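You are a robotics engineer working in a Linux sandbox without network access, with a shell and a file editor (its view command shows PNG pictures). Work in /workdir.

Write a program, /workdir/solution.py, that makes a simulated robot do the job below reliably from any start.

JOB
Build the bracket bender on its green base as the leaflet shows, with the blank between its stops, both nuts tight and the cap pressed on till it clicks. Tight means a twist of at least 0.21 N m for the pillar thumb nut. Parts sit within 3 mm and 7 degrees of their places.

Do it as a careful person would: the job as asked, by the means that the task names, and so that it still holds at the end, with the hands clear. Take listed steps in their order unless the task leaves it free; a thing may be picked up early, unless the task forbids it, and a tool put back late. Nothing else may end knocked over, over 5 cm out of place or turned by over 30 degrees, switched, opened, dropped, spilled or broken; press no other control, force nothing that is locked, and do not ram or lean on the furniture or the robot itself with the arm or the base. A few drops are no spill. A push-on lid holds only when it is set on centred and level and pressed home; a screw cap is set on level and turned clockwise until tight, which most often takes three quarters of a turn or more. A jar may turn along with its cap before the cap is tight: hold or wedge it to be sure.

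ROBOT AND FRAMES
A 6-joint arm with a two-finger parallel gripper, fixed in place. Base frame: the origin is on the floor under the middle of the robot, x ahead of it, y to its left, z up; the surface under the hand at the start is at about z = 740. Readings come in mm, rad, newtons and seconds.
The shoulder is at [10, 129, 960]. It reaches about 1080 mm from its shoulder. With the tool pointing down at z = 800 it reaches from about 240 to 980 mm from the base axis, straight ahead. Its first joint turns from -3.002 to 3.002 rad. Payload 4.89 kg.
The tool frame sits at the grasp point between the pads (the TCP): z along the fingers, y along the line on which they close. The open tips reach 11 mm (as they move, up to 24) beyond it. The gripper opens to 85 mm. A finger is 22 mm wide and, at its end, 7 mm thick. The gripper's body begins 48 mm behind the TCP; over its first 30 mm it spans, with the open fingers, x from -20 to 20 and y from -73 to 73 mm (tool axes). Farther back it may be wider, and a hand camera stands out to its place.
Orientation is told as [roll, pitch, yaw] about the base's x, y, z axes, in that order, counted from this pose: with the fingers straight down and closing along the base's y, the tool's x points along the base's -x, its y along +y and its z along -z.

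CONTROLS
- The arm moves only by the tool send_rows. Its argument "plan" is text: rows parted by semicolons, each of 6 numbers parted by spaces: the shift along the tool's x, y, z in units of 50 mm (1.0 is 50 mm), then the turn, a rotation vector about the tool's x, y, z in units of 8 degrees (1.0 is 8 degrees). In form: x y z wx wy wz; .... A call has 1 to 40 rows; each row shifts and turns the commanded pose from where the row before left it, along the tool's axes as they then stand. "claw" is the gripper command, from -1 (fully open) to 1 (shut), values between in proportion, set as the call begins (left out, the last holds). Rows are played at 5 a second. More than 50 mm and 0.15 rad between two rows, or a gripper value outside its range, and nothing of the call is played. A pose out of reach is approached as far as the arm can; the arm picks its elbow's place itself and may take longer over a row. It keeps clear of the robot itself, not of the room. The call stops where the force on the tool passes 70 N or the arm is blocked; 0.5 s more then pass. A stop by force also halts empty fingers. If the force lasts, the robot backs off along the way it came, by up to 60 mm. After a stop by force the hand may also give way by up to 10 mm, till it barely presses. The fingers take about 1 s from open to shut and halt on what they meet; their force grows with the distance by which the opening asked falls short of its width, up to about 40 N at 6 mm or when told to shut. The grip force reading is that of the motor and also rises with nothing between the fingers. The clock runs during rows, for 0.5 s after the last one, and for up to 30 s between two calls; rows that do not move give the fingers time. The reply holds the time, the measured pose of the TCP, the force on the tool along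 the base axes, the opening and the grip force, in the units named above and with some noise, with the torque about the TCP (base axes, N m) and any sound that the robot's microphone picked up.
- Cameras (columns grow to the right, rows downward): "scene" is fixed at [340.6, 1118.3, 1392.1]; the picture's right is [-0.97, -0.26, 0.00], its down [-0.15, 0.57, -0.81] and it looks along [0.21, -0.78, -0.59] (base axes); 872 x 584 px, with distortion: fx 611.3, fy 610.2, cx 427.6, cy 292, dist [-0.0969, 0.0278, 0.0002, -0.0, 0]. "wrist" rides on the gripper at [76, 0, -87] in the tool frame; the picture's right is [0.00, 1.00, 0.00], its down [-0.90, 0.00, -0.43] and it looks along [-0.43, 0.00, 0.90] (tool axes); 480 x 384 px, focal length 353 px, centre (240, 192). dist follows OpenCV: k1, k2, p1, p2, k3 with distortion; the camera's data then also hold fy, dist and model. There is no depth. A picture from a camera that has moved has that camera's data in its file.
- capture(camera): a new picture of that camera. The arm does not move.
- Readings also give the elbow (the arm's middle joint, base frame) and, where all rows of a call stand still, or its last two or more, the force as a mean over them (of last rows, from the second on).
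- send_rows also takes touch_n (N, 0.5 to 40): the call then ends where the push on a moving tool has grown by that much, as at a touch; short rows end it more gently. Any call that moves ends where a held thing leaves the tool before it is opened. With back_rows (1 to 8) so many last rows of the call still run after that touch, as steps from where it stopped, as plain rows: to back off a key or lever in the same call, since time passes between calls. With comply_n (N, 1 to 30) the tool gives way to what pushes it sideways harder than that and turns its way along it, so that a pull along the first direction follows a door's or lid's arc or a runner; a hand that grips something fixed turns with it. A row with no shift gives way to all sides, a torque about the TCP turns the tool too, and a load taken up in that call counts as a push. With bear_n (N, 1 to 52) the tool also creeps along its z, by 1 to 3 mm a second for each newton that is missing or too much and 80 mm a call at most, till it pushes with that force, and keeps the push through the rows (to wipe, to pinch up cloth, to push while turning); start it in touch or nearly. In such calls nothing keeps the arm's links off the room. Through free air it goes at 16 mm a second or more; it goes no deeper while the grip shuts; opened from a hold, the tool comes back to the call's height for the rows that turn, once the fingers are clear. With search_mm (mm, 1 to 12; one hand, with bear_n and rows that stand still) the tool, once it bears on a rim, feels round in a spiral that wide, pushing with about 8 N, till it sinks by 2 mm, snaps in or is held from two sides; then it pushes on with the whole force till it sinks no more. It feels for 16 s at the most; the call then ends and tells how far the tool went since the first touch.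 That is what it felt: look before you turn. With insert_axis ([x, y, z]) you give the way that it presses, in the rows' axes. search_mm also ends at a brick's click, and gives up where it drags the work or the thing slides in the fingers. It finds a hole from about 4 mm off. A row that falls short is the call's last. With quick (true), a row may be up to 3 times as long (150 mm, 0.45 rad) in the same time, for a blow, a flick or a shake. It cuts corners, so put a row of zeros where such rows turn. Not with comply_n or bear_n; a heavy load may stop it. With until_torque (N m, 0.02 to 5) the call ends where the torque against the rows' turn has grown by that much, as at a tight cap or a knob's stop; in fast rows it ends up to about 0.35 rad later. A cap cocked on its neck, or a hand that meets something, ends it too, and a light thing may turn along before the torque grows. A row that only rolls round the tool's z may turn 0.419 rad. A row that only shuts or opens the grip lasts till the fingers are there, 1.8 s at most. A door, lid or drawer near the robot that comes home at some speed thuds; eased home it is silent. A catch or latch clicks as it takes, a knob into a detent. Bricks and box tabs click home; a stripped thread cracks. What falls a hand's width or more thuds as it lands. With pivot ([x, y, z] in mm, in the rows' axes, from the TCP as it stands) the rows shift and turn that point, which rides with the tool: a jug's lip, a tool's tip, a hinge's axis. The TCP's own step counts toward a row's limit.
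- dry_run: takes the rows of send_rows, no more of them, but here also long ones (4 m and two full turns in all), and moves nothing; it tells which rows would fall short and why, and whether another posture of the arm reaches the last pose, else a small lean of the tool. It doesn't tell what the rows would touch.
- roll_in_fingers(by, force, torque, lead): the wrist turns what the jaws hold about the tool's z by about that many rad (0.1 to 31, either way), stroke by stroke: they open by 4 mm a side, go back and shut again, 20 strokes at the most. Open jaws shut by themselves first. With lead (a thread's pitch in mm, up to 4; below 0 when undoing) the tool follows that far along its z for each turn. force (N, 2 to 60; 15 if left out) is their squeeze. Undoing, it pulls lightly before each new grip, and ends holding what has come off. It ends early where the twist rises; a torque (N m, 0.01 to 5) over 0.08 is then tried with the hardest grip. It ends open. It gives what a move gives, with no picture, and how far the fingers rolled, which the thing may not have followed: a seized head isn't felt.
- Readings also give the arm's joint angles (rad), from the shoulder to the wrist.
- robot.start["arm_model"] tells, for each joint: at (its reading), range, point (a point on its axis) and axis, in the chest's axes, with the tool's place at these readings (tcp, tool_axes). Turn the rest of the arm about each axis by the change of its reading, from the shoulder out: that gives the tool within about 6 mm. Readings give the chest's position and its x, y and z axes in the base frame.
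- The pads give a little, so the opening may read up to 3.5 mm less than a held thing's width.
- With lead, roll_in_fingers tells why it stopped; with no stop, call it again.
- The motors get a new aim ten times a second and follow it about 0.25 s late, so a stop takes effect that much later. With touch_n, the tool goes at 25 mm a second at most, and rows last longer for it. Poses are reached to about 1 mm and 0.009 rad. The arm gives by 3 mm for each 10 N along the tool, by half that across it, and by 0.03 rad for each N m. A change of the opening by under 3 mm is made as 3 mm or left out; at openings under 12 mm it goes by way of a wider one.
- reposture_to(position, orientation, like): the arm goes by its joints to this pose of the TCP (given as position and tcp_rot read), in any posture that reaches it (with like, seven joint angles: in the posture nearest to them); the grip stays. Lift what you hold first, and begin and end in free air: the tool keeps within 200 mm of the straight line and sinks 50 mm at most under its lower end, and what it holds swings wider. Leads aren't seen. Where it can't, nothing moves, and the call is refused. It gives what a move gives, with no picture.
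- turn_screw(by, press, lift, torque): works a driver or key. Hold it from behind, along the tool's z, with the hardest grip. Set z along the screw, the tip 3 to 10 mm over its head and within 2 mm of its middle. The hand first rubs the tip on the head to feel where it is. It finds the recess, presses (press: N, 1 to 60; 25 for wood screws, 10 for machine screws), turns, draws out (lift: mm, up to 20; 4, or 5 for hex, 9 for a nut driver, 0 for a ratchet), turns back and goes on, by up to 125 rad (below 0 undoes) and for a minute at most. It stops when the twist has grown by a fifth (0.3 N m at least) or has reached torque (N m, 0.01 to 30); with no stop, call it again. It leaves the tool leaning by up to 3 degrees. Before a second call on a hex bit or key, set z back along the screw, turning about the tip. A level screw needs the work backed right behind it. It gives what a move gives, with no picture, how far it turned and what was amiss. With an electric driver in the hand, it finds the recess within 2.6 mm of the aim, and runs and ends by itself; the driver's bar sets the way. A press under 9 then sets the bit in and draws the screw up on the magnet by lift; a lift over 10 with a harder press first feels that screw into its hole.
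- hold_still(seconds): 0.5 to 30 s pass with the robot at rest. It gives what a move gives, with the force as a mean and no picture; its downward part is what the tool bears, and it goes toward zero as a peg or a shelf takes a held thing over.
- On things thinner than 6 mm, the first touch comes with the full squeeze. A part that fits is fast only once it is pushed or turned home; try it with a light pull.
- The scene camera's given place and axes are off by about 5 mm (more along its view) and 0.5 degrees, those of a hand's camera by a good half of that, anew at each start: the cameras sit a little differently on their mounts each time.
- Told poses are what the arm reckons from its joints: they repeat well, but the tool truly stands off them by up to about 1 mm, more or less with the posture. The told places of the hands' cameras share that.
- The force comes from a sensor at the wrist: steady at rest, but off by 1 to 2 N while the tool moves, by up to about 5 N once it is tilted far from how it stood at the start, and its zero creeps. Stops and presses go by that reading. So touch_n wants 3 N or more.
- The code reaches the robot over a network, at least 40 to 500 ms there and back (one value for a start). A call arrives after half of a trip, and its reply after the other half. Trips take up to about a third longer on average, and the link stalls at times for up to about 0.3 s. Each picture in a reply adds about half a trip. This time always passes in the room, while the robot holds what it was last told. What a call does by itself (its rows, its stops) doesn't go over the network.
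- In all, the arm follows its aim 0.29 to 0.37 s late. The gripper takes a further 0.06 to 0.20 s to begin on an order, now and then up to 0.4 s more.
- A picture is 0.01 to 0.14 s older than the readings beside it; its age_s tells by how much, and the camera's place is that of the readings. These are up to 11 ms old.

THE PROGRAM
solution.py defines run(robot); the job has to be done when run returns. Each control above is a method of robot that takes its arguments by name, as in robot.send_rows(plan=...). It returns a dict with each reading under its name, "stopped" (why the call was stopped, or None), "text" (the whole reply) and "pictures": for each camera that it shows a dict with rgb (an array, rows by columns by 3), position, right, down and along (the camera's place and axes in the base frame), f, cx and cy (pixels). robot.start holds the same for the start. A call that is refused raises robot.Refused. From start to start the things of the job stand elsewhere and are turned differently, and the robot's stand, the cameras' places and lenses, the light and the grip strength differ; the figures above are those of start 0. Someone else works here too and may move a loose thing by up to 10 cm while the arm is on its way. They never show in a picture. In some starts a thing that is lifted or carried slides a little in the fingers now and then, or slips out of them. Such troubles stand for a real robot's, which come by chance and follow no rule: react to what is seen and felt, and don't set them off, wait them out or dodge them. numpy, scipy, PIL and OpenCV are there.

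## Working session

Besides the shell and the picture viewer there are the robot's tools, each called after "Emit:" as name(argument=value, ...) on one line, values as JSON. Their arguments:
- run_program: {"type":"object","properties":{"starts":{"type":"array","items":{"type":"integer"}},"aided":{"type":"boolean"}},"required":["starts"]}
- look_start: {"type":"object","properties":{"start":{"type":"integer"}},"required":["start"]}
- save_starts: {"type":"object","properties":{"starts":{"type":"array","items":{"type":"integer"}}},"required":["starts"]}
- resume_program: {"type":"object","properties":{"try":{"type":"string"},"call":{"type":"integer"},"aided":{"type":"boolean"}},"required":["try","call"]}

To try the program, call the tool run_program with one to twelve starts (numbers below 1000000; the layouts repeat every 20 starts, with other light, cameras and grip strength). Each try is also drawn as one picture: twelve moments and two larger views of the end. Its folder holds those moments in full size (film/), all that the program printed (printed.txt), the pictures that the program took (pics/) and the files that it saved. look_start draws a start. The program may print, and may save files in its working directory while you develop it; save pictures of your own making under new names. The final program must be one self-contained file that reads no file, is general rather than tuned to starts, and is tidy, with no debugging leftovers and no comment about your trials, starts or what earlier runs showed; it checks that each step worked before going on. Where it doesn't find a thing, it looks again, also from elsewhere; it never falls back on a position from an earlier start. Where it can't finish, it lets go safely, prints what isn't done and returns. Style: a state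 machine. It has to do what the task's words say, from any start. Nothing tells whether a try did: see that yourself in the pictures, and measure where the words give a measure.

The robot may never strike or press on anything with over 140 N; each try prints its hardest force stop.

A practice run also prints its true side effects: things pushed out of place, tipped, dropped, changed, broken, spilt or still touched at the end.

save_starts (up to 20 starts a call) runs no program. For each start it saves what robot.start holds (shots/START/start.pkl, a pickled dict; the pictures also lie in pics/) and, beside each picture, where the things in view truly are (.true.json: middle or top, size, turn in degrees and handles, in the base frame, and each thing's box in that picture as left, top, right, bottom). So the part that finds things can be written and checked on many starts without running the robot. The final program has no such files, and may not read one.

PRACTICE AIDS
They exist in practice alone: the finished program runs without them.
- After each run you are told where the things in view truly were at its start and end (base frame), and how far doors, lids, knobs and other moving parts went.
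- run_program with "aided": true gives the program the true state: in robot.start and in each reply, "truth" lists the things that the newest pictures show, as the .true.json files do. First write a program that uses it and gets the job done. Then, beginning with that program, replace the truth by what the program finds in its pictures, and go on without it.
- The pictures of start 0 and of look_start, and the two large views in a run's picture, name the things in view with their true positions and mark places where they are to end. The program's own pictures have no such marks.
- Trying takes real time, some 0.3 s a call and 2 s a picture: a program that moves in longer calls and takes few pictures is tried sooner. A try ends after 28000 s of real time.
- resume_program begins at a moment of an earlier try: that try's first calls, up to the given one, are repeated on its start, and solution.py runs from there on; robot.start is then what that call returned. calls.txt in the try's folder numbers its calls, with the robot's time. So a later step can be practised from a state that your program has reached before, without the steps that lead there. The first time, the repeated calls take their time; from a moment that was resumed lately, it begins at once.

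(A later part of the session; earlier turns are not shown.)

```bash
cd /workdir; cat src/30_view.py src/40_find.py
```

```text
# ---------------------------------------------------------------- pictures

def camera_pose(picture):
    pose = shift(*picture["position"])
    u, _, vt = np.linalg.svd(np.array([picture["right"], picture["down"], picture["along"]], float).T)
    pose[:3, :3] = u @ vt
    return pose


class View:
    """A picture, with the pose of its camera and the fingers that stand in its way."""

    def __init__(self, picture, tool, width, correction=np.eye(4)):
        self.lens = np.array([[picture["f"], 0, picture["cx"] - 0.5],
                              [0, picture.get("fy", picture["f"]), picture["cy"] - 0.5], [0, 0, 1]])
        self.rgb = np.ascontiguousarray(picture["rgb"])
        if picture.get("dist") is not None:
            self.rgb = cv2.undistort(self.rgb, self.lens, np.array(picture["dist"]))
        self.brightness = np.log(np.percentile(self.rgb[::8, ::8, 1], 75) + 8)
        self.told = camera_pose(picture)
        self.pose, self.tool = self.told @ correction, tool
        self.screens = [Thing(FINGER, self.tool @ pose) for pose in finger_poses(width)]
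        self.size, self.mask = self.rgb.shape[1::-1], np.full(self.rgb.shape[:2], 255, np.uint8)

    @property
    def eye(self):
        return self.pose[:3, 3]

    def project(self, points):
        local = (points - self.eye) @ self.pose[:3, :3] @ self.lens.T
        return local[..., :2] / np.maximum(local[..., 2:], 1.0)

    def covers(self, point, radius):
        """Whether some of the ground within this radius of a point may be in the picture."""
        margin = radius * self.lens[0, 0] / np.linalg.norm(point - self.eye)
        return (abs(self.project(point) - self.lens[:2, 2]) < self.lens[:2, 2] + 0.5 * margin).all()

    def shows(self, points, others=()):
        """Which of the points lie in the picture with nothing in front of them."""
        pixels = self.project(points)
        seen = ((pixels >= 2) & (pixels <= np.array(self.size) - 3)).all(-1)
        if not seen.any():
            return seen
        middle = points[seen].mean(0)
        size = np.linalg.norm(points[seen] - middle, axis=1).max()
        ray = self.eye - middle
        for other in itertools.chain(self.screens, others):
            offset = other.middle - middle
            off_ray = np.linalg.norm(offset - ray * np.clip(offset @ ray / (ray @ ray), 0, 1))
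            if off_ray < size + other.shape.size and seen.any():
                back = inverse(other.pose)
                seen[seen] = ~other.shape.hides(carry(back, points[seen]), carry(back, self.eye))
        return seen

    def sample(self, image, pixels):
        pixels = np.float32(pixels).reshape(len(pixels), -1, 2)
        return cv2.remap(image, pixels, None, cv2.INTER_LINEAR, borderMode=cv2.BORDER_REPLICATE)

    def laid_flat(self, image, corner, step, count, z, border=cv2.BORDER_CONSTANT):
        """An image of this view, laid on a square of the level plane at height z."""
        plane = self.lens @ self.pose[:3, :3].T @ np.c_[np.eye(3)[:, :2] * step, [*corner, z] - self.eye]
        return cv2.warpPerspective(image, plane, (count, count), flags=cv2.INTER_LINEAR | cv2.WARP_INVERSE_MAP,
                                   borderMode=border)

    def edges_of(self, thing, others=()):
        """The middles of the visible edge strokes of a thing, and their halves in the picture."""
        points, halves = thing.shape.edges(carry(inverse(thing.pose), self.eye))
        points, halves = carry(thing.pose, points), halves @ thing.pose[:3, :3].T
        seen = self.shows(points, others)
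        return points[seen], self.project((points + halves)[seen]) - self.project(points[seen])

    def slopes(self, points, normals, reach):
        """Offsets along each point's normal (px, in halves), and how steeply the colour changes there."""
        offsets = np.arange(-np.ceil(reach) - 1.25, np.ceil(reach) + 1.3, 0.5)
        pixels = self.project(points)[:, None] + offsets[:, None] * normals[:, None]
        along = 0.7 * across(normals)[:, None]
        colour = sum(self.sample(self.rgb, pixels + k * along).astype(np.float32) for k in (-1, 0, 1))
        colour = np.log(colour / 3 + 30)
        return offsets[:-3] + 0.75, np.linalg.norm(colour[:, 3:] - colour[:, :-3], axis=2)

    def find_edges(self, points, normals, reach):
        """How far along each normal the picture's edge lies (px), and how strong it is."""
        offsets, slope = self.slopes(points, normals, reach)
        before, here, after = slope[:, :-2], slope[:, 1:-1], slope[:, 2:]
        peak = (here > before) & (here >= after)
        where = offsets[1:-1] + 0.25 * (before - after) / np.minimum(before - 2 * here + after, -1e-6) * peak
        merit = peak * here / (here + 0.15) * np.exp(-(where / reach) ** 2) * (abs(where) <= reach)
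        rows, best = np.arange(len(points)), merit.argmax(1)
        return where[rows, best], here[rows, best] * (merit[rows, best] > 0)

    def levers(self, points, normals, about):
        """How each edge point moves along its normal (px) per shift and per turn about a point."""
        here = self.project(points)
        pull = np.stack([((self.project(points + 0.05 * e) - here) * normals).sum(1) for e in np.eye(3)], 1) / 0.05
        return np.hstack([pull, np.cross(points - about, pull)])

    def blot(self, thing, rim):
        """Masks the pixels that a thing made of prisms covers."""
        for solid in thing.shape.solids:
            corners = carry(thing.pose, np.vstack([solid.foot, solid.top]))
            outline = cv2.convexHull(np.int32(self.project(corners).clip(-9e3, 9e3)))
            cv2.fillConvexPoly(self.mask, outline, 0)
            cv2.polylines(self.mask, [outline], True, 0, rim)

    def explain(self, things, known):
        """Masks the pixels that the fingers, the edges of these things and the faces of large ones account for."""
        for finger in self.screens:
            self.blot(finger, 9)
        for thing in things:
            points, halves = self.edges_of(thing, [other for other in known if other is not thing])
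            strokes = self.project(points)[:, None] + halves[:, None] * [[-1], [1]]
            cv2.polylines(self.mask, list(np.int32(strokes * 16)), False, 0, 3, shift=4)
            if thing.kind in (LEAFLET, DIE, BLANK, PLATE):
                self.blot(thing, 9 if thing.kind is LEAFLET else 1)
            if thing.kind is BASE:
                self.blot(Thing(LETTERING, thing.pose), 1)


def across(vectors):
    return unit(vectors[:, ::-1] * [1, -1])


# ---------------------------------------------------------------- finding things

RESTING = (20, 20, 0.7, 0.004, 0.004, 0.5)
LEANING = (9, 9, 9, 0.3, 0.3, 0.3)
SLIDING = (5, 5, 0.05, 0.0003, 0.0003, 0.2)


def slide(thing, views, spans, others=(), axes=np.eye(3)):
    """The thing at the best of a grid of shifts along and turns about the axes, each within its span."""
    frame = np.kron(np.eye(2), axes)
    steps = np.array(list(itertools.product(*(np.linspace(-s, s, 17 if s else 1) for s in spans)))) @ frame.T
    total = np.zeros(len(steps))
    for view in views:
        points, halves = view.edges_of(thing, others)
        points, normals = points[::1 + len(points) // 200], across(halves)[::1 + len(points) // 200]
        if len(points) > 3:
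            moves = np.float32(view.levers(points, normals, thing.middle) @ steps.T)
            reach = min(abs(moves).max(), 60) + 1
            offsets, slope = view.slopes(points, normals, reach)
            merit = cv2.dilate(slope / (slope + 0.15), np.ones((1, 1 + 2 * int(reach / 8))))
            merit -= merit.mean(1, keepdims=True)
            columns = np.clip(np.rint((moves - offsets[0]) * 2).astype(int), 0, len(offsets) - 1)
            total += np.take_along_axis(merit, columns, 1).sum(0)
    return thing.at(nudged(thing.pose, steps[total.argmax()], thing.middle)) if total.any() else thing


def fit(thing, views, others=(), slack=RESTING, reaches=(4, 2.5, 1.5, 1.2), axes=np.eye(3)):
    """The thing, shifted and turned till its edges lie on those in the pictures.

    slack: how freely it may shift along and turn about the axes.
    """
    frame = np.kron(np.eye(2), axes)
    stiffness, moved = frame @ np.diag(np.array(slack) ** -2.0) @ frame.T, np.zeros(6)
    for reach in reaches:
        normal, pull = stiffness.copy(), -stiffness @ moved
        for view in views:
            points, halves = view.edges_of(thing, others)
            if len(points) > 3:
                miss, strength = view.find_edges(points, across(halves), reach)
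                weight = strength ** 2 / (strength ** 2 + 0.08 ** 2) / (1 + (miss / (0.25 + reach / 4)) ** 2)
                levers = view.levers(points, across(halves), thing.middle)
                normal += levers.T @ (levers * weight[:, None])
                pull += levers.T @ (miss * weight)
        step = np.linalg.solve(normal, pull)
        thing, moved = thing.at(nudged(thing.pose, step, thing.middle)), moved + step
    return thing


def support(thing, views, others=(), fresh=False):
    """The share of a thing's visible edges that the pictures confirm; if fresh, with edges of nothing else."""
    hits, count = 0.0, 0.0
    for view in views:
        points, halves = view.edges_of(thing, others)
        if len(points):
            miss, strength = view.find_edges(points, across(halves), 1.6)
            counts = view.sample(view.mask, view.project(points))[:, 0] / 255 if fresh else np.ones(len(points))
            hits += counts @ (strength ** 2 / (strength ** 2 + 0.06 ** 2) * np.exp(-(miss / 1.1) ** 2))
            count += 0.75 * counts.sum() + 0.25 * len(view.edges_of(thing)[0] if fresh else points)
    return hits / max(count, thing.shape.enough)


def has_colour(thing, views, others=()):
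    """Whether the pictures show the thing's own colour on it, or on its top, which mirrors nothing but the light."""
    skin = carry(thing.pose, thing.shape.skin)
    for points in (skin, skin[thing.distance(skin + UP) > 0.7]):
        points, samples = points[::1 + len(points) // 100], []
        for view in views:
            seen = points[view.shows(points, [thing, *others])]
            if len(seen):
                red, green, blue = np.log(view.sample(view.rgb, view.project(seen))[:, 0].T + 8.0)
                samples.extend(np.c_[red - green, blue - green, green - view.brightness])
        if samples and thing.kind.colour in colour_names(*np.median(samples, 0)):
            return True
    return False


def colour_names(red, blue, shade):
    """What a colour may be called, from the logarithms of its red and blue over its green and of its brightness."""
    if red > 0.45:
        return ["red"]
    if red > 0 and -blue - 1.5 * red > 0.16:
        return ["brass"]
    if red < -0.2 or red - blue > 0.6:
        return []
    return ["steel", "dark"] if red - blue < 0.3 and shade < -0.18 else ["steel"]


def verdict(part, views, others, fresh=False):
    """How well the pictures bear a part out, from 0 to 1."""
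    return support(part, views, others, fresh) if has_colour(part, views, others) else 0.0


def trued(part):
    """The part, set exactly upright or level if it nearly is."""
    slant = lean(part.pose)
    error = round(slant / (np.pi / 2)) * np.pi / 2 - slant
    axis = unit(np.cross(UP, part.pose[:3, 2]))
    return part.at(nudged(part.pose, np.r_[0, 0, 0, axis * error], part.middle)) if abs(error) < 0.03 else part


def settle(part, views, others, fresh=False):
    """A part fitted to the pictures, level or else leaning on something, and the verdict on it."""
    views = [view for view in views if view.covers(part.middle, part.shape.size)]
    part = fit(part, views, others, reaches=(3, 2, 1.5, 1.2))
    score = verdict(part, views, others, fresh)
    span = min(7, 0.25 * part.shape.size)
    for slack in (RESTING, LEANING)[:len(views)]:
        if 0.15 < score < 0.6:
            if slack is RESTING:
                other = fit(slide(part, views, (span, span, 0, 0, 0, 0.15), others), views, others)
            else:
                other = fit(part, views, others, slack, np.geomspace(1.4 * span, 1.2, 8))
            if verdict(other, views, others, fresh) > score + (0.04 if slack is RESTING else 0.08):
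                part, score = other, verdict(other, views, others, fresh)
    return trued(part), score


def polish(part, views, others):
    """The part, or a clearly better fit of it from starts that lean a little to each side."""
    slant = min(0.25, 4.5 / part.shape.size)
    starts = [part.at(nudged(part.pose, slant * np.array([0, 0, 0, x, y, 0]), part.middle))
              for x, y in ((0, 0), (1, 0), (-1, 0), (0, 1), (0, -1))]
    tried = [fit(start, views, others, (3, 3, 3, 0.2, 0.2, 0.2), (4, 3, 2, 1.5, 1.2)) for start in starts]
    best = max(tried, key=lambda guess: support(guess, views, others))
    log("  polish", ps(part), support(part, views, others), "->", ps(best), support(best, views, others))  # dev
    return trued(best) if support(best, views, others) > support(part, views, others) + 0.06 else part


class Relief:
    """The unexplained edges of some pictures, laid on level planes round a place."""

    def __init__(self, views, centre, radius, step):
        self.views, self.step = views, step
        self.corner, self.count = np.array(centre[:2]) - radius, int(2 * radius / step)
        self.layers = {}

    def layer(self, level):
        """The mean edge direction at a level, as the cosine and the sine of twice its angle."""
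        if level not in self.layers:
            total, weight = np.zeros((2, self.count, self.count), np.float32), 0.4
            for view in self.views:
                square = self.corner, self.step, self.count, level * 3 * self.step
                fresh = view.laid_flat(view.mask, *square) / np.float32(255)
                if fresh.any():
                    flat = cv2.log(np.float32(view.laid_flat(view.rgb, *square, cv2.BORDER_REPLICATE)) + 30)
                    dx, dy = cv2.Sobel(flat, -1, 1, 0, scale=0.25), cv2.Sobel(flat, -1, 0, 1, scale=0.25)
                    cos, sin = (cv2.transform(v, np.ones((1, 3))) for v in (dy * dy - dx * dx, -2 * dx * dy))
                    total += np.array([cos, sin]) * (fresh / (cv2.magnitude(cos, sin) + 0.1 ** 2))
                    weight = weight + fresh
            self.layers[level] = [cv2.GaussianBlur(part / weight, (0, 0), 0.7) for part in total]
        return self.layers[level]

    def scores(self, thing):
        """How well the thing, which stands at the origin, would match at each place."""
        points, halves = thing.shape.edges(carry(inverse(thing.pose), [0.0, 0.0, 1e5]))
        points, halves = carry(thing.pose, points), halves @ thing.pose[:3, :3].T
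        length = np.cumsum(np.linalg.norm(halves[:, :2], axis=1))
        level = np.searchsorted(length, spread(0, length[-1], max(length[-1] / 70, self.step)))
        total = np.zeros((self.count, self.count), np.float32)
        for (x, y, z), (tx, ty, _) in zip(points[level] / self.step, halves[level]):
            x, y, angle = round(x), round(y), 2 * np.arctan2(ty, tx)
            source = np.s_[max(y, 0):self.count + min(y, 0), max(x, 0):self.count + min(x, 0)]
            target = total[max(-y, 0):self.count + min(-y, 0), max(-x, 0):self.count + min(-x, 0)]
            for part, share in zip(self.layer(round(z / 3)), (np.cos(angle), np.sin(angle))):
                cv2.scaleAdd(part[source], share / len(level), target, target)
        return total

    def peaks(self, things):
        """The places that suit one of these things, which stand at the origin; the best first."""
        best, which = np.zeros((self.count, self.count), np.float32), np.zeros((self.count, self.count), int)
        for number, thing in enumerate(things):
            scores = self.scores(thing)
            which[scores > best] = number
            best = np.maximum(best, scores)
        rows, columns = np.nonzero((best > 0.1) & (best == cv2.dilate(best, np.ones((7, 7)))))
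        for index in np.argsort(-best[rows, columns])[:25]:
            thing = things[which[rows[index], columns[index]]]
            yield thing.at(shift(*self.corner + self.step * np.array([columns[index], rows[index]])) @ thing.pose)


def laid(kind, slant, floor, rolls):
    """The thing over the origin, resting on a floor at this lean, after each of these turns about its axis."""
    for roll in rolls:
        thing = kind.at(turn(y=slant) @ turn(z=roll))
        x, y, _ = thing.middle
        yield thing.at(shift(-x, -y, floor - thing.hull[:, 2].min()) @ thing.pose)


def resting(kind, slant, floor, step, rolls):
    """The thing over the origin in each way that it can rest at this lean on this floor."""
    flat = abs(np.sin(slant)) < 0.1
    yaws = spread(0, kind.period if flat else 2 * np.pi, min(0.27, 3.2 * step / kind.shape.size))
    rolls = np.arange(rolls) * np.pi / rolls if kind.period and not flat else [0.0]
    return [thing.at(turn(z=yaw) @ thing.pose) for thing in laid(kind, slant, floor, rolls) for yaw in yaws]


def patches(kind, views, centre, radius, count):
    """The places where a patch of the base's green or of a board's wood colour has that thing's outline."""
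    step, z = 5.0, TABLE_Z - kind.shape.low[2]
    corner, size = np.array(centre[:2]) - radius, int(2 * radius / step)
    coloured = np.zeros((size, size), np.float32)
    for view in views:
        logs = np.log(np.float32(view.rgb) + 8)
        logs -= logs[..., 1:2]
        red, _, blue = cv2.split(logs - np.median(logs[::4, ::4], (0, 1)))
        tone = np.minimum(-red / 0.1, -blue / 0.04) if kind is BASE else np.minimum((red - blue) / 0.15, 20 * red + 2)
        coloured = np.maximum(coloured, view.laid_flat(np.clip(tone - 1, 0, 1), corner, step, size, z))
    coloured = cv2.morphologyEx(coloured, cv2.MORPH_CLOSE, cv2.getStructuringElement(cv2.MORPH_ELLIPSE, (15, 15)))
    x, y = np.meshgrid(*[step * np.arange(-40, 41)] * 2)
    yaws, scores = spread(0, np.pi, 0.06), []
    for yaw in yaws:
        far = kind.shape.solids[0].distance(carry(turn(z=-yaw), np.stack([x, y, 0 * x], -1)))
        inside, rim = far <= 0, (far > 0) & (far < 25)
        scores.append(cv2.filter2D(coloured, -1, np.float32(inside / inside.sum() - rim / rim.sum()),
                                   borderType=cv2.BORDER_CONSTANT))
    best, found = np.max(scores, 0), []
    while len(found) < count and best.max() > 0.3:
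        row, column = np.unravel_index(best.argmax(), best.shape)
        yaw = yaws[np.argmax([score[row, column] for score in scores])]
        found.append(kind.at(shift(*(corner + step * np.array([column, row])), z) @ turn(z=yaw)))
        cv2.circle(best, (int(column), int(row)), int(230 / step), 0, -1)
    return found


def calibrate(views, base):
    """The error in the camera's told pose and the base's true pose, from views of the base; or None."""
    seen = []
    for view in views:
        guess = fit(slide(base, [view], (10, 10, 0, 0, 0, 0.03)), [view], slack=(20, 20, 20, 0.05, 0.05, 0.1))
        if support(guess, [view]) > 0.45:
            points = view.edges_of(guess)[0][::3]
            seen.append((view, carry(inverse(guess.pose), points), view.project(points)))
    if len(seen) < len(views) - 2:
        return None

    def unpack(x):
        return shift(*x[:3]) @ turn(*x[3:6]), nudged(base.pose, x[6:], base.pose[:3, 3])

    def misses(x):
        correction, pose = unpack(x)
        found = [x / [3, 3, 3, 0.008, 0.008, 0.008, 20, 20, 3, 0.002, 0.002, 0.1]]
        for view, points, pixels in seen:
            view.pose = view.told @ correction
            found.append(0.3 * (view.project(carry(pose, points)) - pixels).ravel())
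        return np.concatenate(found)

    result = least_squares(misses, np.zeros(12), loss="soft_l1", x_scale="jac")
    log("cal rms", np.sqrt(np.mean(result.fun[12:] ** 2)) / 0.3, result.x[:3], np.degrees(result.x[3:6]), len(seen))  # dev
    correction, pose = unpack(result.x)
    for view in views:
        view.pose = view.told @ correction
    return correction, base.at(pose)


def pads_offset(views):
    """Where the open fingers stand in the told tool frame, from pictures of them before various things; or None."""
    view = copy.copy(views[0])
    view.rgb, view.screens = np.uint8(np.mean([each.rgb for each in views], 0)), []
    axes = view.tool[:3, :3]
    pads = slide(Thing(OPEN_PADS, view.tool), [view], (4, 4, 4, 0, 0, 0), axes=axes)
    pads = fit(pads, [view], slack=(5, 5, 5, 1e-4, 1e-4, 0.005), reaches=(3, 2, 1.5, 1.2), axes=axes)
    log("  pads", dp(view.tool, pads.pose), support(pads, [view]))  # dev
    return inverse(view.tool) @ pads.pose if support(pads, [view]) > 0.45 else None


def best_board(seed, view, kinds):
    """The board that a patch of wood most likely is, judged by its own edges and by those of its largest part."""
    tried = []
    for kind, quarter in itertools.product(kinds, range(4)):
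        guess = kind.at(seed.pose @ turn(z=quarter * np.pi / 2))
        guess = fit(slide(guess, [view], (20, 20, 0, 0, 0, 0.08)), [view], reaches=(3, 2, 1.5))
        part = HOMES[kind][0][0].at(guess.pose @ shift(*HOMES[kind][0][1:]))
        tried.append((support(guess, [view], [part]) + 0.7 * support(part, [view], [guess]), guess))
    return max(tried, key=lambda pair: pair[0])
```

```bash
cd /workdir; cat src/50_arm.py src/60_bench.py
```

```text
# ---------------------------------------------------------------- the arm

GIVE = 0.33  # how far the arm gives for each newton


class Trouble(Exception):
    """A step that did not work."""


class Arm:
    """Moves the tool from pose to pose, and knows which poses it can take."""

    def __init__(self, robot):
        self.robot, self.reply = robot, robot.start
        self.shoulder = np.add(robot.start["chest position"], robot.start["arm_model"]["point"][0])
        self.offset = np.eye(4)  # from the told tool frame to the one between the pads
        self.aim = self.pose  # where the rows so far have sent the tool
        self.heard = ""

    @property
    def pose(self):
        pose = shift(*self.reply["position"])
        pose[:3, :3] = Rotation.from_euler("xyz", self.reply["tcp_rot"]).as_matrix()
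        return pose @ DOWN @ self.offset

    @property
    def width(self):
        return self.reply["width"]

    def posture(self, pose):
        """For a pose of the tool: the arm's bearing, its stretch, the wrist's roll and the wrist's corners."""
        wrist = carry(pose, [0, 0, -242])
        x, y, _ = wrist - self.shoulder
        bearing = np.arctan2(y, x) - np.arcsin(min(1, 134 / np.hypot(x, y)))
        side = np.array([-np.sin(bearing), np.cos(bearing), 0])
        forward = unit(np.cross(pose[:3, 2], side))
        corners = np.array([wrist, wrist - 100 * forward, wrist - 100 * forward - 134 * side])
        roll = np.arctan2(forward @ pose[:3, 1], -forward @ pose[:3, 0])
        return bearing, np.linalg.norm(corners[2] - self.shoulder), roll, corners

    def reaches(self, pose):
        _, stretch, roll, corners = self.posture(pose)
        return 260 < stretch < 808 and abs(roll) < 2.85 and np.hypot(*(corners[0] - self.shoulder)[:2]) > 270

    def between(self, start, goal):
        """The poses on the way to a goal; the hand rolls the way that the wrist's range allows."""
        ends = []
        for pose in (start, goal):
            swing = unit(np.cross(pose[:3, 2], UP)) * lean(pose @ DOWN)
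            yaw, bearing = heading(turn(*-swing) @ pose @ DOWN), self.posture(pose)[0]
            ends.append(np.r_[pose[:3, 3], swing, bearing + wrap(yaw - bearing)])
        change = ends[1] - ends[0]
        angle = np.linalg.norm(change[3:6]) + abs(change[6])
        count = int(max(np.linalg.norm(change[:3]) / 40, angle / 0.14)) + 1
        return [shift(*q[:3]) @ turn(*q[3:6]) @ turn(z=q[6]) @ DOWN for q in np.linspace(*ends, count + 1)[1:]]

    def rows(self, poses):
        told = [pose @ inverse(self.offset) for pose in [self.aim, *poses]]
        steps = [inverse(a) @ b for a, b in zip(told, told[1:])]
        return ";".join(" ".join(f"{v:.5f}" for v in [*step[:3, 3] / 50, *rotvec(step) / np.radians(8)])
                        for step in steps)

    def route(self, goals):
        poses = [self.aim]
        for goal in goals:
            poses += self.between(poses[-1], goal)
        return poses[1:]

    def can(self, *goals):
        """Whether a dry run takes the tool down to each of these poses in turn."""
        poses = self.route([shift(z=up) @ goal for goal in goals for up in (120, 0, 120)])
        reply = self.robot.dry_run(plan=self.rows(poses[::-(1 + len(poses) // 40)][::-1]))
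        log("  dry", reply["text"][:150]) if "would fall short" in reply else 0  # dev
        return "would fall short" not in reply

    def call(self, control, **arguments):
        """Calls a control; tells why it stopped, or None."""
        self.reply = getattr(self.robot, control)(**arguments)
        self.aim = self.pose
        self.heard += self.reply.get("heard") or ""
        log("  HEARD", self.reply["heard"], self.reply["stopped"]) if self.reply.get("heard") else 0  # dev
        return self.reply["stopped"]

    def play(self, poses, **options):
        """Sends the rows that lead through these poses; tells why the arm stopped early, or None."""
        for first in range(0, len(poses), 40):
            piece = poses[first:first + 40]
            if self.call("send_rows", plan=self.rows(piece), **options):
                break
            if self.miss(piece[-1]) < 12:
                self.aim = piece[-1]
        return self.reply["stopped"]

    def miss(self, pose):
        """How far the tool is from a pose, its turn counted at the hand's length."""
        error = inverse(self.pose) @ pose
        return max(np.linalg.norm(error[:3, 3]), 150 * np.linalg.norm(rotvec(error)))

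    def go(self, *goals, width=None, exact=True):
        """Moves through free air. An exact move ends with a step long enough for the motors to take up its aim."""
        poses = self.route(goals) + ([shift(z=5) @ goals[-1] @ turn(z=0.04)] + [goals[-1]] * 4 if exact else [])
        stopped = self.play(poses, **({} if width is None else claw(width)))
        if stopped or self.miss(goals[-1]) > 7:
            self.aim = self.pose
            raise Trouble(f"the arm did not arrive ({(stopped or 'out of reach').split(';')[0]})")

    def creep(self, goal, force, step=1.2, way=UP):
        """Comes to a pose along an axis in short rows; tells whether a touch of this force ended the move."""
        length = way @ (self.aim - goal)[:3, 3]
        rests = np.linspace(length, 0, 1 + max(1, int(abs(length) / step)))[1:]
        touched = bool(self.play([shift(*rest * way) @ goal for rest in rests], touch_n=force))
        on_line = shift(*way * (way @ (self.pose - goal)[:3, 3])) @ goal
        if touched and "changed" in self.reply["stopped"] and self.miss(on_line) < 7:
            self.aim = on_line
        return touched

    def bear(self, force, seconds=1, **options):
        """Pushes straight down with this force, then eases off where the tool got to."""
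        stopped = self.call("send_rows", plan=self.rows([self.aim] * 5 * seconds), bear_n=force,
                            insert_axis=list(-self.aim[2, :3]), **options)
        log("  bear", self.reply["ft_force"], {k: v for k, v in self.reply.items() if k in ("heard", "stopped", "the tool went since the first touch")})  # dev
        here = self.pose
        if not stopped:
            self.aim = shift(*-GIVE * np.array(self.reply["ft_force"])) @ here
        self.play([here])

    def set_width(self, width):
        self.play([self.aim], **claw(width))


def claw(width):
    return {"claw": float(np.clip(1 - width / 42.5, -1, 1))}


# ---------------------------------------------------------------- the bench

WRIST_ROOM = np.array([80, 80, 98])  # round each of the wrist's corners


@functools.cache
def hand_points(width):
    """Points on the hand in the tool frame, and the room that each of them is to be given."""
    points = np.vstack([carry(pose, FINGER.hull) for pose in finger_poses(width)] + [PALM.hull])
    back = tip_reach(width) - points[:, 2]
    cell = np.select([back < 25, back < 70], [2.5, 6.0], 11.0)[:, None]
    kept = np.unique(np.c_[np.round(points / cell), cell], axis=0, return_index=True)[1]
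    return points[kept], np.clip(0.06 * (back[kept] - 15), 0, 8)


class Bench:
    """What stands on the table, as far as the cameras have shown it, and how the hand gets about in it."""

    def __init__(self, arm):
        self.arm, self.correction, self.table = arm, np.eye(4), TABLE_Z
        self.base, self.leaflet, self.boards, self.loose, self.built = None, None, [], [], []
        self.guessed = []  # the poses at which parts were accepted in doubt
        self.load = None  # the part in the hand, with its pose in the tool frame

    def things(self, *without):
        every = [self.base, self.leaflet, *self.boards, *self.loose, *self.built]
        return [thing for thing in every if thing is not None and thing not in without]

    def homes(self, *boards):
        """The parts where the boards offer them."""
        return [kind.at(board.pose @ shift(*home)) for board in boards or self.boards for kind, *home in HOMES[board.kind]]

    def stack(self):
        """The base and all that is built on it, as one thing."""
        return Thing(Stack([self.base, *self.built]), self.base.pose)

    def move_base(self, pose):
        change = pose @ inverse(self.base.pose)
        for thing in [self.base, *self.built]:
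            thing.pose = change @ thing.pose

    def carried(self):
        """The part in the hand, where it is now."""
        return self.load.at(self.arm.pose @ self.load.pose)

    def backward(self):
        """The level heading that leads from the robot's side of the base to the leaflet's."""
        x, y, _ = self.base.middle - self.arm.shoulder
        along = self.boards[0].middle - self.boards[1].middle
        return np.arctan2(y, x) + wrap(np.arctan2(along[0], -along[1]) - np.arctan2(y, x), np.pi)

    def allows(self, tool):
        """Whether the arm reaches this pose with its wrist clear of the things and of the room round them."""
        if not self.arm.reaches(tool):
            return False
        points, corners = self.landmarks(), self.arm.posture(tool)[3]
        outline = cv2.convexHull(np.float32(np.vstack([self.arm.shoulder, points])[:, :2]))
        return (all(cv2.pointPolygonTest(outline, (x, y), True) > -150 for x, y, _ in corners)
                and self.clears_wrist(tool))

    def clears_wrist(self, tool):
        corners = self.arm.posture(tool)[3]
        gaps = np.linalg.norm(self.landmarks()[:, None] - corners, axis=2).min(0)
        return (corners[:, 2].min() > self.table + 130 and (gaps > WRIST_ROOM).all()
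                and (self.leaflet is None or self.leaflet.distance(corners).min() > 80))

    def landmarks(self):
        """A few points on each thing."""
        return np.vstack([carry(thing.pose, thing.shape.points[::7]) for thing in self.things()])

    def room(self, tool, width, *without):
        """The least gap between the hand and the things, counted up to 10 mm."""
        points, wanted = hand_points(round(width))
        points = carry(tool, points)
        gap = min(10.0, (points[:, 2] - self.table - wanted).min())
        for thing in self.things(*without):
            if thing.near(tool[:3, 3], 230):
                local = carry(inverse(thing.pose), points)
                close = ((local > thing.shape.low - 25) & (local < thing.shape.high + 25)).all(1)
                if close.any():
                    gap = min(gap, (thing.shape.distance(local[close]) - wanted[close]).min()
                              - (6 if thing.kind is LEAFLET else 0))
        return gap

    def stations(self, start, goal, width):
        """The two poses over a start and a goal between which the hand and its load pass over everything."""
        hanging = 30 if self.load is None else 30 + self.load.shape.size
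        for height in self.table + 18 + PILLAR_TOP + 15 + hanging * (1 if self.load is None else 0.9) + np.arange(0, 260, 40):
            ends = [shift(z=max(0, height - pose[2, 3])) @ pose for pose in (start, goal)]
            if all(self.room(pose, width) > 4 and self.clears_wrist(pose) for pose in self.arm.between(*ends)):
                break
        return ends

    def travel(self, goal, width=None):
        """Takes the tool to a pose over the top of the things; the fingers take a new opening on the way."""
        start, end = self.stations(self.arm.aim, goal, max(self.arm.width, width or 0))
        if width is not None and start[2, 3] > self.arm.aim[2, 3] + 5:
            self.arm.go(start, exact=False)
        self.arm.go(start, end, goal, width=width)

    def picture(self, camera="wrist"):
        picture = self.arm.robot.capture(camera=camera)["pictures"][camera]
        self.arm.aim = self.arm.pose
        return View(picture, self.arm.pose, self.arm.width, self.correction if camera == "wrist" else np.eye(4))

    def look(self, point, distance, yaw=None, swing=(0, 0)):
        """A picture of a point from about this far; the hand leans or turns more where it has to."""
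        outward = unit(np.append((point - self.arm.shoulder)[:2], 0))
        yaws = ([] if yaw is None else [yaw]) + [np.arctan2(outward[1], outward[0])]
        for further, extra, yaw in itertools.product((0, 40, 80, 140, 220), (0, 0.25, 0.5, 0.75, -0.3), yaws):
            tool = turn(*np.cross(outward, UP) * extra) @ turn(*swing) @ turn(z=yaw) @ DOWN
            tool = shift(*point - carry(tool, EYE + (distance + further) * GAZE)) @ tool
            if self.allows(tool) and self.room(tool, 85) > 9 and self.room(shift(z=-15) @ tool, 85) > 0:
                self.travel(tool, width=None if self.load else 85)
                break
        else: log("  no place to look from", point)  # dev
        return self.picture()

    def look_round(self, point):
        """Close pictures of a point from two sides."""
        return [self.look(point, 185, self.backward() + side) for side in (-0.9, 0.9)]

    def seek_base(self):
        """Finds the base again, with all that is built on it."""
        view = self.look(self.base.middle, 400, self.backward())
        view.screens += [self.carried()] if self.load else []
        stack = self.stack()
        turns = [stack.at(shift(*-stack.middle[:2]) @ nudged(stack.pose, np.r_[0, 0, 0, 0, 0, yaw], stack.middle))
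                 for yaw in spread(-0.6, 0.6, 0.05)]
        seeds = [stack, *itertools.islice(Relief([view], stack.middle, 260, 2.0).peaks(turns), 3)]
        best = max((fit(slide(seed, [view], (5, 5, 0, 0, 0, 0.04)), [view], slack=SLIDING) for seed in seeds),
                   key=lambda guess: support(guess, [view]))
        log("  seek base", support(best, [view]), dp(stack.pose, best.pose))  # dev
        keep("seek", view, self.things())  # dev
        if support(best, [view]) < 0.42:
            raise Trouble("the base is not in sight")
        self.move_base(best.pose)

    def seek_board(self, board, kinds):
        """Finds a board, of one of these kinds, near where it is thought to be; tells whether it did."""
        view = self.look(board.pose[:3, 3], 440)
        seeds = patches(DIE_BOARD, [view], board.middle, 260, 1)
        score, seen = best_board(seeds[0], view, kinds) if seeds else (0, None)
        log("  board", ps(seen) if seen else None, score)  # dev
        if score > 0.5:
            board.shape, board.pose, board.kind = seen.shape, seen.pose, seen.kind
        return score > 0.5

    def may_rest(self, part, *without):
        """Whether a part could be there: on something, and neither in nor under anything."""
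        near = [thing for thing in self.things(*without) if thing.near(part.middle, part.shape.size + 20)]
        under = part.hull - 3 * UP
        over = np.append(part.middle[:2], part.hull[:, 2].max()) + np.outer(np.arange(20), UP)
        _, along, before = carry(inverse(self.leaflet.pose), part.middle)
        return (part.sunk_in(near) < 0.12 and (before > 0 or abs(along) > LEAFLET.shape.high[1] + 15)
                and all(thing.distance(over).min() > 0 for thing in near if thing in self.loose)
                and (under[:, 2].min() < self.table or any(thing.distance(under).min() < 1 for thing in near)))

    def floors(self, centre, radius):
        """The heights of the level faces round a place on which a part may have come to rest."""
        tops = [self.table, self.table + BOARD_TOP] + [self.base.pose[2, 3]] * int(self.base.near(centre, radius))
        tops += [thing.pose[2, 3] + thing.kind.height for thing in self.things()
                 if thing.kind in (DIE, BLANK, PLATE) and thing.near(centre, radius)]
        return [top for k, top in enumerate(tops) if all(abs(top - other) > 2.5 for other in tops[:k])]

    def rivals(self, part):
        """The other ways in which a part might rest where it is seen."""
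        kind, middle = part.kind, part.middle
        for slant, floor in itertools.product(kind.rests, self.floors(middle, 40)):
            if 0.1 < slant < 3 or not kind.period:
                rolls = np.arange(6 if kind.period else 1) * np.pi / 6
                for thing, yaw in itertools.product(laid(kind, slant, floor, rolls), (0, np.pi)[:1 + (0.1 < slant < 3)]):
                    rival = thing.at(shift(*middle[:2]) @ turn(z=heading(part.pose, 2) + yaw) @ thing.pose)
                    if abs(rival.middle[2] - middle[2]) < 7 and self.may_rest(rival, part):
                        yield rival

    def accept(self, guesses, missing, views, least):
        """Takes the best of some (part, verdict) pairs for the missing kinds as loose parts."""
        for part, score in sorted(guesses, key=lambda guess: -guess[1]):
            wanted = least - (0.12 if part.shape.size > LARGE else 0)
            if (score > wanted and part.kind in missing and self.may_rest(part)
                    and verdict(part, views, self.things(), True) > wanted):
                if score < 0.7:
                    part = polish(part, [view for view in views if view.covers(part.middle, 0)], self.things())
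                log("  found", ps(part), score)  # dev
                self.loose.append(part)
                missing.remove(part.kind)
                for view in views:
                    view.explain([part], self.things())

    def search(self, missing, expected, views, centre, radius, least):
        """Looks in these pictures for parts of the missing kinds, first where they are expected, then all round.

        Parts with a verdict over the least become loose parts. Returns the doubtful guesses, the best first.
        """
        views = [view for view in views if view.covers(centre, radius)]
        for view in views:
            view.explain(self.things(), self.things())
        guesses = [settle(part, views, self.things(), True) for part in expected if part.kind in missing]
        self.accept(guesses, missing, views, least)
        floors = self.floors(centre, min(radius, 100))[:None if self.built or radius < 100 else 3]
        for step, rolls in ((1.0, 2), (1.7, 6)):
            relief = Relief(views, centre, radius, step)
            for kind, floor in itertools.product(dict.fromkeys(missing), floors):
                for slant in kind.rests if step == 1 or kind.shape.size > 15 else ():
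                    peaks = relief.peaks(resting(kind, slant, floor, step, rolls))
                    likely = (part for part in peaks if self.may_rest(part) and has_colour(part, views))
                    guesses += [settle(part, views, self.things(), True) for part in itertools.islice(likely, 3)]
            self.accept(guesses, missing, views, least)
        log("  doubtful", [(round(float(s), 2), ps(g)) for g, s in sorted(guesses, key=lambda p: -p[1]) if g.kind in missing and self.may_rest(g)][:4]) if missing else 0  # dev
        return [(part, score) for part, score in sorted(guesses, key=lambda guess: -guess[1])
                if score > 0.25 and verdict(part, views, self.things(), True) > 0.25]

    def scan(self, centre, needed, twist=0.0):
        """Takes pictures round a place to find the needed parts; returns the guesses that a closer look left in doubt."""
        yaw = self.backward() + twist
        frame = shift(*centre[:2], self.table + 10) @ turn(z=yaw)
        views = [self.look(carry(frame, [x, y, 0]), 290, yaw)
                 for x, y in ((-130, -75), (-40, -75), (50, -75), (50, 75), (-40, 75), (-130, 75))]
        expected = []
        for board in self.boards:
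            if apart(board.pose, frame) < 150:
                level = board.at(shift(*board.pose[:2, 3], self.table) @ turn(z=heading(board.pose)))
                board.pose = fit(slide(level, views, (8, 8, 0, 0, 0, 0.03), self.loose), views, self.loose).pose
                log("  board", ps(board), support(board, views, self.loose))  # dev
                if support(board, views, self.loose) < 0.25 and self.seek_board(board, [board.kind]):
                    board.pose = fit(slide(board, views, (5, 5, 0, 0, 0, 0.02), self.loose), views, self.loose).pose
                expected += self.homes(board)
        for part in list(self.loose):
            if apart(part.pose, frame) < 150 and settle(part, views, self.things(part))[1] < 0.3:
                log("  gone", ps(part))  # dev
                self.loose.remove(part)
        [keep("scan", v, self.things()) for v in views]  # dev
        missing = list((collections.Counter(needed) - collections.Counter(p.kind for p in self.loose)).elements())
        visited, doubtful = [], []
        for part, _ in self.search(missing, expected, views, frame[:3, 3], 240, 0.56):
            if (part.kind in missing and len(visited) < 2 + 2 * len(missing) and self.may_rest(part)
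                    and all(apart(part.pose, pose) > 20 for pose in visited)):
                visited.append(part.pose)
                close = self.look_round(part.middle)
                log(" close look at", ps(part))  # dev
                [keep("close", v, self.things() + [part]) for v in close]  # dev
                doubtful += self.search(missing, [part], close, part.middle, 60, 0.5)
        return doubtful

    def venture(self, guesses):
        """Takes the best of some doubtful guesses as a loose part; one that was tried before counts less."""
        rated = [(part, score - 0.05 * sum(apart(part.pose, pose) < 35 for pose in self.guessed))
                 for part, score in guesses if self.may_rest(part)]
        for part, score in sorted(rated, key=lambda guess: -guess[1])[:1]:
            if score > 0.3:
                log("  venture", ps(part), score)  # dev
                self.loose.append(part)
                self.guessed.append(part.pose)
```

```bash
cd /workdir; cat src/70_grips.py
```

```text
# ---------------------------------------------------------------- grips

Step = collections.namedtuple("Step", "kind on x z entry")
"""A part's place: along the thing that locates it, and over the base's top; entry: the height at which it is guided."""

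STEPS = [Step(kind, on, side * x, z, entry) for kind, on, x, z, entry in (
    (DOWEL, BASE, DOWEL_X, -12, 0), (DIE, BASE, 0, 0, 18), (STOP, DIE, STOP_X, 12, 24), (BLANK, DIE, 0, 24, 39),
    (SEAT, BASE, PILLAR_X, 0, 90), (SPRING, BASE, PILLAR_X, 4.9, 90), (PLATE, BASE, 0, 49.5, 90),
    (BUSH, BASE, PILLAR_X, 49.5, 90), (PUNCH, PLATE, 0, 28.5, 61.5), (WASHER, BASE, PILLAR_X, 70, 90),
    (NUT, BASE, PILLAR_X, 73.6, 90), (CAP, PUNCH, 0, 70.8, 82.5)) for side in (BOTH if x else [0])]

Grip = collections.namedtuple("Grip", "tool width opening room")
GAP = 0.8  # the least room for a finger
MOST_LEAN = 1.1  # of the hand
TILTS = np.radians([0, 15, 25, 35, 45, 55])  # of the hand against a part's axis, to stand the part up
SWINGS = np.radians([0, -15, 15, -30, 30, 45])  # of the hand against the vertical, to lay a part down
EITHER_WAY_UP = (DOWEL, SEAT, SPRING, WASHER)


def spins(kind):
    return np.arange(0, 2 * np.pi - 0.01, kind.period or np.pi / 12)


def between_pads(frame, tool, width):
    """The heights on a part's axis that lie between the pads."""
    heights = np.arange(-40, 90, 0.25)
    x, _, z = carry(inverse(tool) @ frame, np.outer(heights, UP)).T
    return heights[(abs(x) < 11) & (z < tip_reach(width)) & (z > tip_reach(width) - 37)]


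def holds(kind, frame, tool, width):
    """Whether enough of a part lies between the pads."""
    if abs(frame[:3, 2] @ tool[:3, 1]) > 0.9:
        return carry(inverse(tool) @ frame, [0, 0, 0])[2] < tip_reach(width) - 1
    low, high = max(kind.band[0], 0), kind.band[1]
    heights = between_pads(frame, tool, width)
    return 0.25 * ((heights >= low) & (heights <= high)).sum() >= min(4.5, 0.45 * (high - low))


def side_grips(part, tilt):
    """Tool poses that hold a part by its sides, at this angle to its axis; each with its frame, width and load's pose."""
    kind, floor = part.kind, part.hull[:, 2].min()
    ends = [np.eye(4)] + ([shift(z=kind.height) @ turn(y=np.pi)] if kind in EITHER_WAY_UP else [])
    for pose in (part.pose @ end for end in ends):
        lying = abs(pose[2, 2]) < 0.7
        if kind.period:
            sides = [(k * np.pi / 2, kind.widths[k % 2]) for k in range(4) if k % 2 < len(kind.widths)]
        else:
            sides = [(np.arctan2(pose[2, 1], pose[2, 0]) + spin, kind.widths[0]) for spin in spins(kind)]
        for (spin, width), offset in itertools.product(sides, kind.offsets):
            frame = pose @ turn(z=spin) @ shift(x=offset)
            tool = (frame @ shift(z=np.mean(kind.band)) @ turn(y=tilt) @ DOWN
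                    @ shift(z=min(8, width / 2) - tip_reach(width)))
            if lean(tool @ DOWN) > MOST_LEAN or abs(tool[2, 1]) > 0.65:
                continue
            if lying:
                corners = carry(tool, [[x, y * (width / 2 + 10), tip_reach(width)] for x in (-11, 11) for y in BOTH])
                tool = shift(z=max(0, floor + GAP - corners[:, 2].min())) @ tool
            heights = between_pads(frame, tool, width)
            for deeper in () if len(heights) == 0 else range(0, 16 if lying else 1, 3):
                start = max(kind.band[0], kind.band[1] - np.ptp(heights)) - deeper
                yield shift(*frame[:3, 2] * (start - heights[0])) @ tool, frame, width, pose if kind.period else frame


def end_grips(part):
    """Tool poses that hold a lying round part by its ends; each with its frame, width and load's pose."""
    kind, floor = part.kind, part.hull[:, 2].min()
    frame = part.pose @ turn(z=np.arctan2(part.pose[2, 1], part.pose[2, 0]))
    for side, aside in itertools.product(BOTH, (0, -4, 4, -8, 8)):
        height = max(floor + GAP, part.middle[2] - 8) + tip_reach(kind.height)
        tool = hand_down(*part.middle[:2], height, heading(frame, 2) + side * np.pi / 2) @ shift(x=aside)
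        yield tool, frame, kind.height, frame


class Planner:
    """Chooses how to take a part and how to put it down."""

    def __init__(self, bench):
        self.bench, self.arm = bench, bench.arm

    def merit(self, tool, room):
        return min(room, 4) - 0.4 * abs(self.arm.posture(tool)[2]) - 8 * abs(tool[2, 1])

    def grips(self, part, candidates):
        """Those of the candidate grips for which there is room, the best first; each with its load."""
        found = []
        for tool, frame, width, pose in candidates:
            if not holds(part.kind, frame, tool, width) or not self.bench.allows(tool):
                continue
            for opening in np.minimum(width + np.array([14, 9, 5]), 85):
                lifted = tool
                for _ in range(3):
                    room = min(self.bench.room(lifted, w, part) for w in (width, opening))
                    if room >= GAP - 0.05:
                        break
                    lifted = shift(z=GAP - room) @ lifted
                above = [lifted @ shift(z=-back) for back in (12, 30, 60)]
                if (room >= GAP - 0.05 and holds(part.kind, frame, lifted, width) and self.bench.allows(above[-1])
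                        and all(self.bench.room(pose, opening, part) > GAP for pose in above)):
                    room = self.bench.room(above[0], opening, part) + min(room, 2)
                    overhang = np.linalg.norm((carry(lifted, [0, 0, tip_reach(width) - 4]) - part.middle)[:2])
                    merit = (self.merit(lifted, room) + 0.2 * (opening - width) - 0.5 * (lifted - tool)[2, 3]
                             - 0.15 * overhang)
                    found.append((merit, Grip(lifted, width, opening, room), part.at(inverse(lifted) @ pose)))
                    break
        return [pair[1:] for pair in sorted(found, key=lambda entry: -entry[0])]

    def landing(self, load, width, goals, spare=0.0):
        """The best tool pose that puts a load on one of the goals, and how far above that the hand has to stop."""
        found = []
        for goal in goals:
            tool = goal @ inverse(load.pose)
            if lean(tool @ DOWN) > MOST_LEAN or not self.bench.allows(tool) or not self.bench.allows(shift(z=110) @ tool):
                continue
            short = 0.0
            while short <= spare:
                room = min(self.bench.room(shift(z=short) @ tool, w) for w in (width, width + 7))
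                if room >= 0.45:
                    above = min(self.bench.room(shift(z=short + up) @ tool, width + 7) for up in (10, 25, 50, 100))
                    if above >= 0.45:
                        found.append((self.merit(tool, room + above) - short, tool, short))
                    break
                short += max(0.5, 0.5 - room)
        return max(found, key=lambda entry: entry[0])[1:] if found else None

    def places(self, step):
        """The poses in which a step's part is in its place."""
        base = self.bench.base.pose
        guide = next((thing.pose for thing in self.bench.built if thing.kind is step.on), base)
        x, y, _ = carry(inverse(base) @ guide, [step.x, 0, 0])
        place = base @ shift(x, y, step.z) @ turn(z=wrap(heading(guide) - heading(base), np.pi))
        return [place @ turn(z=spin) for spin in spins(step.kind)]

    def fitting(self, load, width, step):
        """The landing that puts a load in its place."""
        return self.landing(load, width, self.places(step), self.spare(step))

    def spare(self, step):
        """How far over its place a part may be let go."""
        return min(step.entry - step.z - 5, 28)

    def parking(self, load, width, slant, spare=0.0):
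        """The landing that puts a load on free table at this lean; the thin blank goes on its rails."""
        bench, kind = self.bench, load.kind
        if kind is BLANK:
            rails = [home.pose @ turn(z=spin) for home in bench.homes() if home.kind is kind for spin in spins(kind)]
            return self.landing(load, width, rails, spare)
        rests = []
        for rest in laid(kind, slant, bench.table, np.arange(4) * np.pi / 2):
            tool = rest.pose @ inverse(load.pose)
            lowest = carry(tool, hand_points(round(width))[0])[:, 2].min()
            if lean(tool @ DOWN) <= MOST_LEAN and lowest + spare > bench.table + 0.4:
                rests.append(rest.pose)
        for spot in self.free_spots(kind) if rests else ():
            outward = np.arctan2(*(spot - self.arm.shoulder)[1::-1])
            yaws = [-2, -1.57, -1.15, 1.15, 1.57, 2] if np.sin(slant) > 0.5 else np.arange(12) * np.pi / 6
            goals = [shift(*spot[:2]) @ turn(z=outward + yaw) @ rest for yaw in yaws for rest in rests]
            landing = self.landing(load, width, goals, spare)
            if landing:
                return landing

    def free_spots(self, kind):
        """Places before the base with room for a part, the freest first."""
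        bench, size = self.bench, kind.shape.size
        frame = shift(*bench.base.middle[:2], bench.table + 5) @ turn(z=bench.backward())
        spots = carry(frame, [[-x, y, 0] for x in (200, 240) for y in (0, -60, 60, -120, 120)])
        free = np.min([thing.distance(spots) for thing in bench.things()], 0).clip(0, 70 + size)
        return [spots[k] for k in np.argsort(-free, kind="stable")[:5] if free[k] > size + 8]

    def options(self, part):
        """The ways to deal with a part, the best first: a lean at which to park it, or None, and the grips for that."""
        yield None, side_grips(part, 0)
        slant = min(lean(part.pose), np.pi - lean(part.pose) if part.kind in EITHER_WAY_UP else np.pi)
        for tilt in sorted(TILTS, key=lambda tilt: abs(tilt - slant / 2)):
            yield 0.0, itertools.chain(*(side_grips(part, side * tilt) for side in (BOTH if tilt else [0])))
        for rest in (rest for rest in part.kind.rests if 1 < rest < 2):
            for tilt in rest + SWINGS:
                yield rest, itertools.chain(*(side_grips(part, side * tilt) for side in BOTH))
            if not part.kind.period and abs(slant - np.pi / 2) < 0.1:
                yield rest, end_grips(part)

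    def plan(self, part, step):
        """A grip and its load, and the lean at which the part is to be parked first, or None if it needn't be."""
        for slant, candidates in self.options(part):
            for grip, load in self.grips(part, candidates)[:12]:
                if slant is None:
                    landing = self.fitting(load, grip.width, step)
                else:
                    landing = self.parking(load, grip.width, slant, 0.5 if slant else 0)
                if landing and (lean(grip.tool @ DOWN) + lean(landing[0] @ DOWN) < 0.2 or self.arm.can(grip.tool, landing[0])):
                    log("  plan", ps(part), "slant", slant, "open", grip.opening, "room", grip.room, "lean", np.degrees(lean(grip.tool @ DOWN)), np.degrees(lean(landing[0] @ DOWN)), "short", landing[1], "load", load.pose[:3, 3])  # dev
                    return grip, load, slant
```

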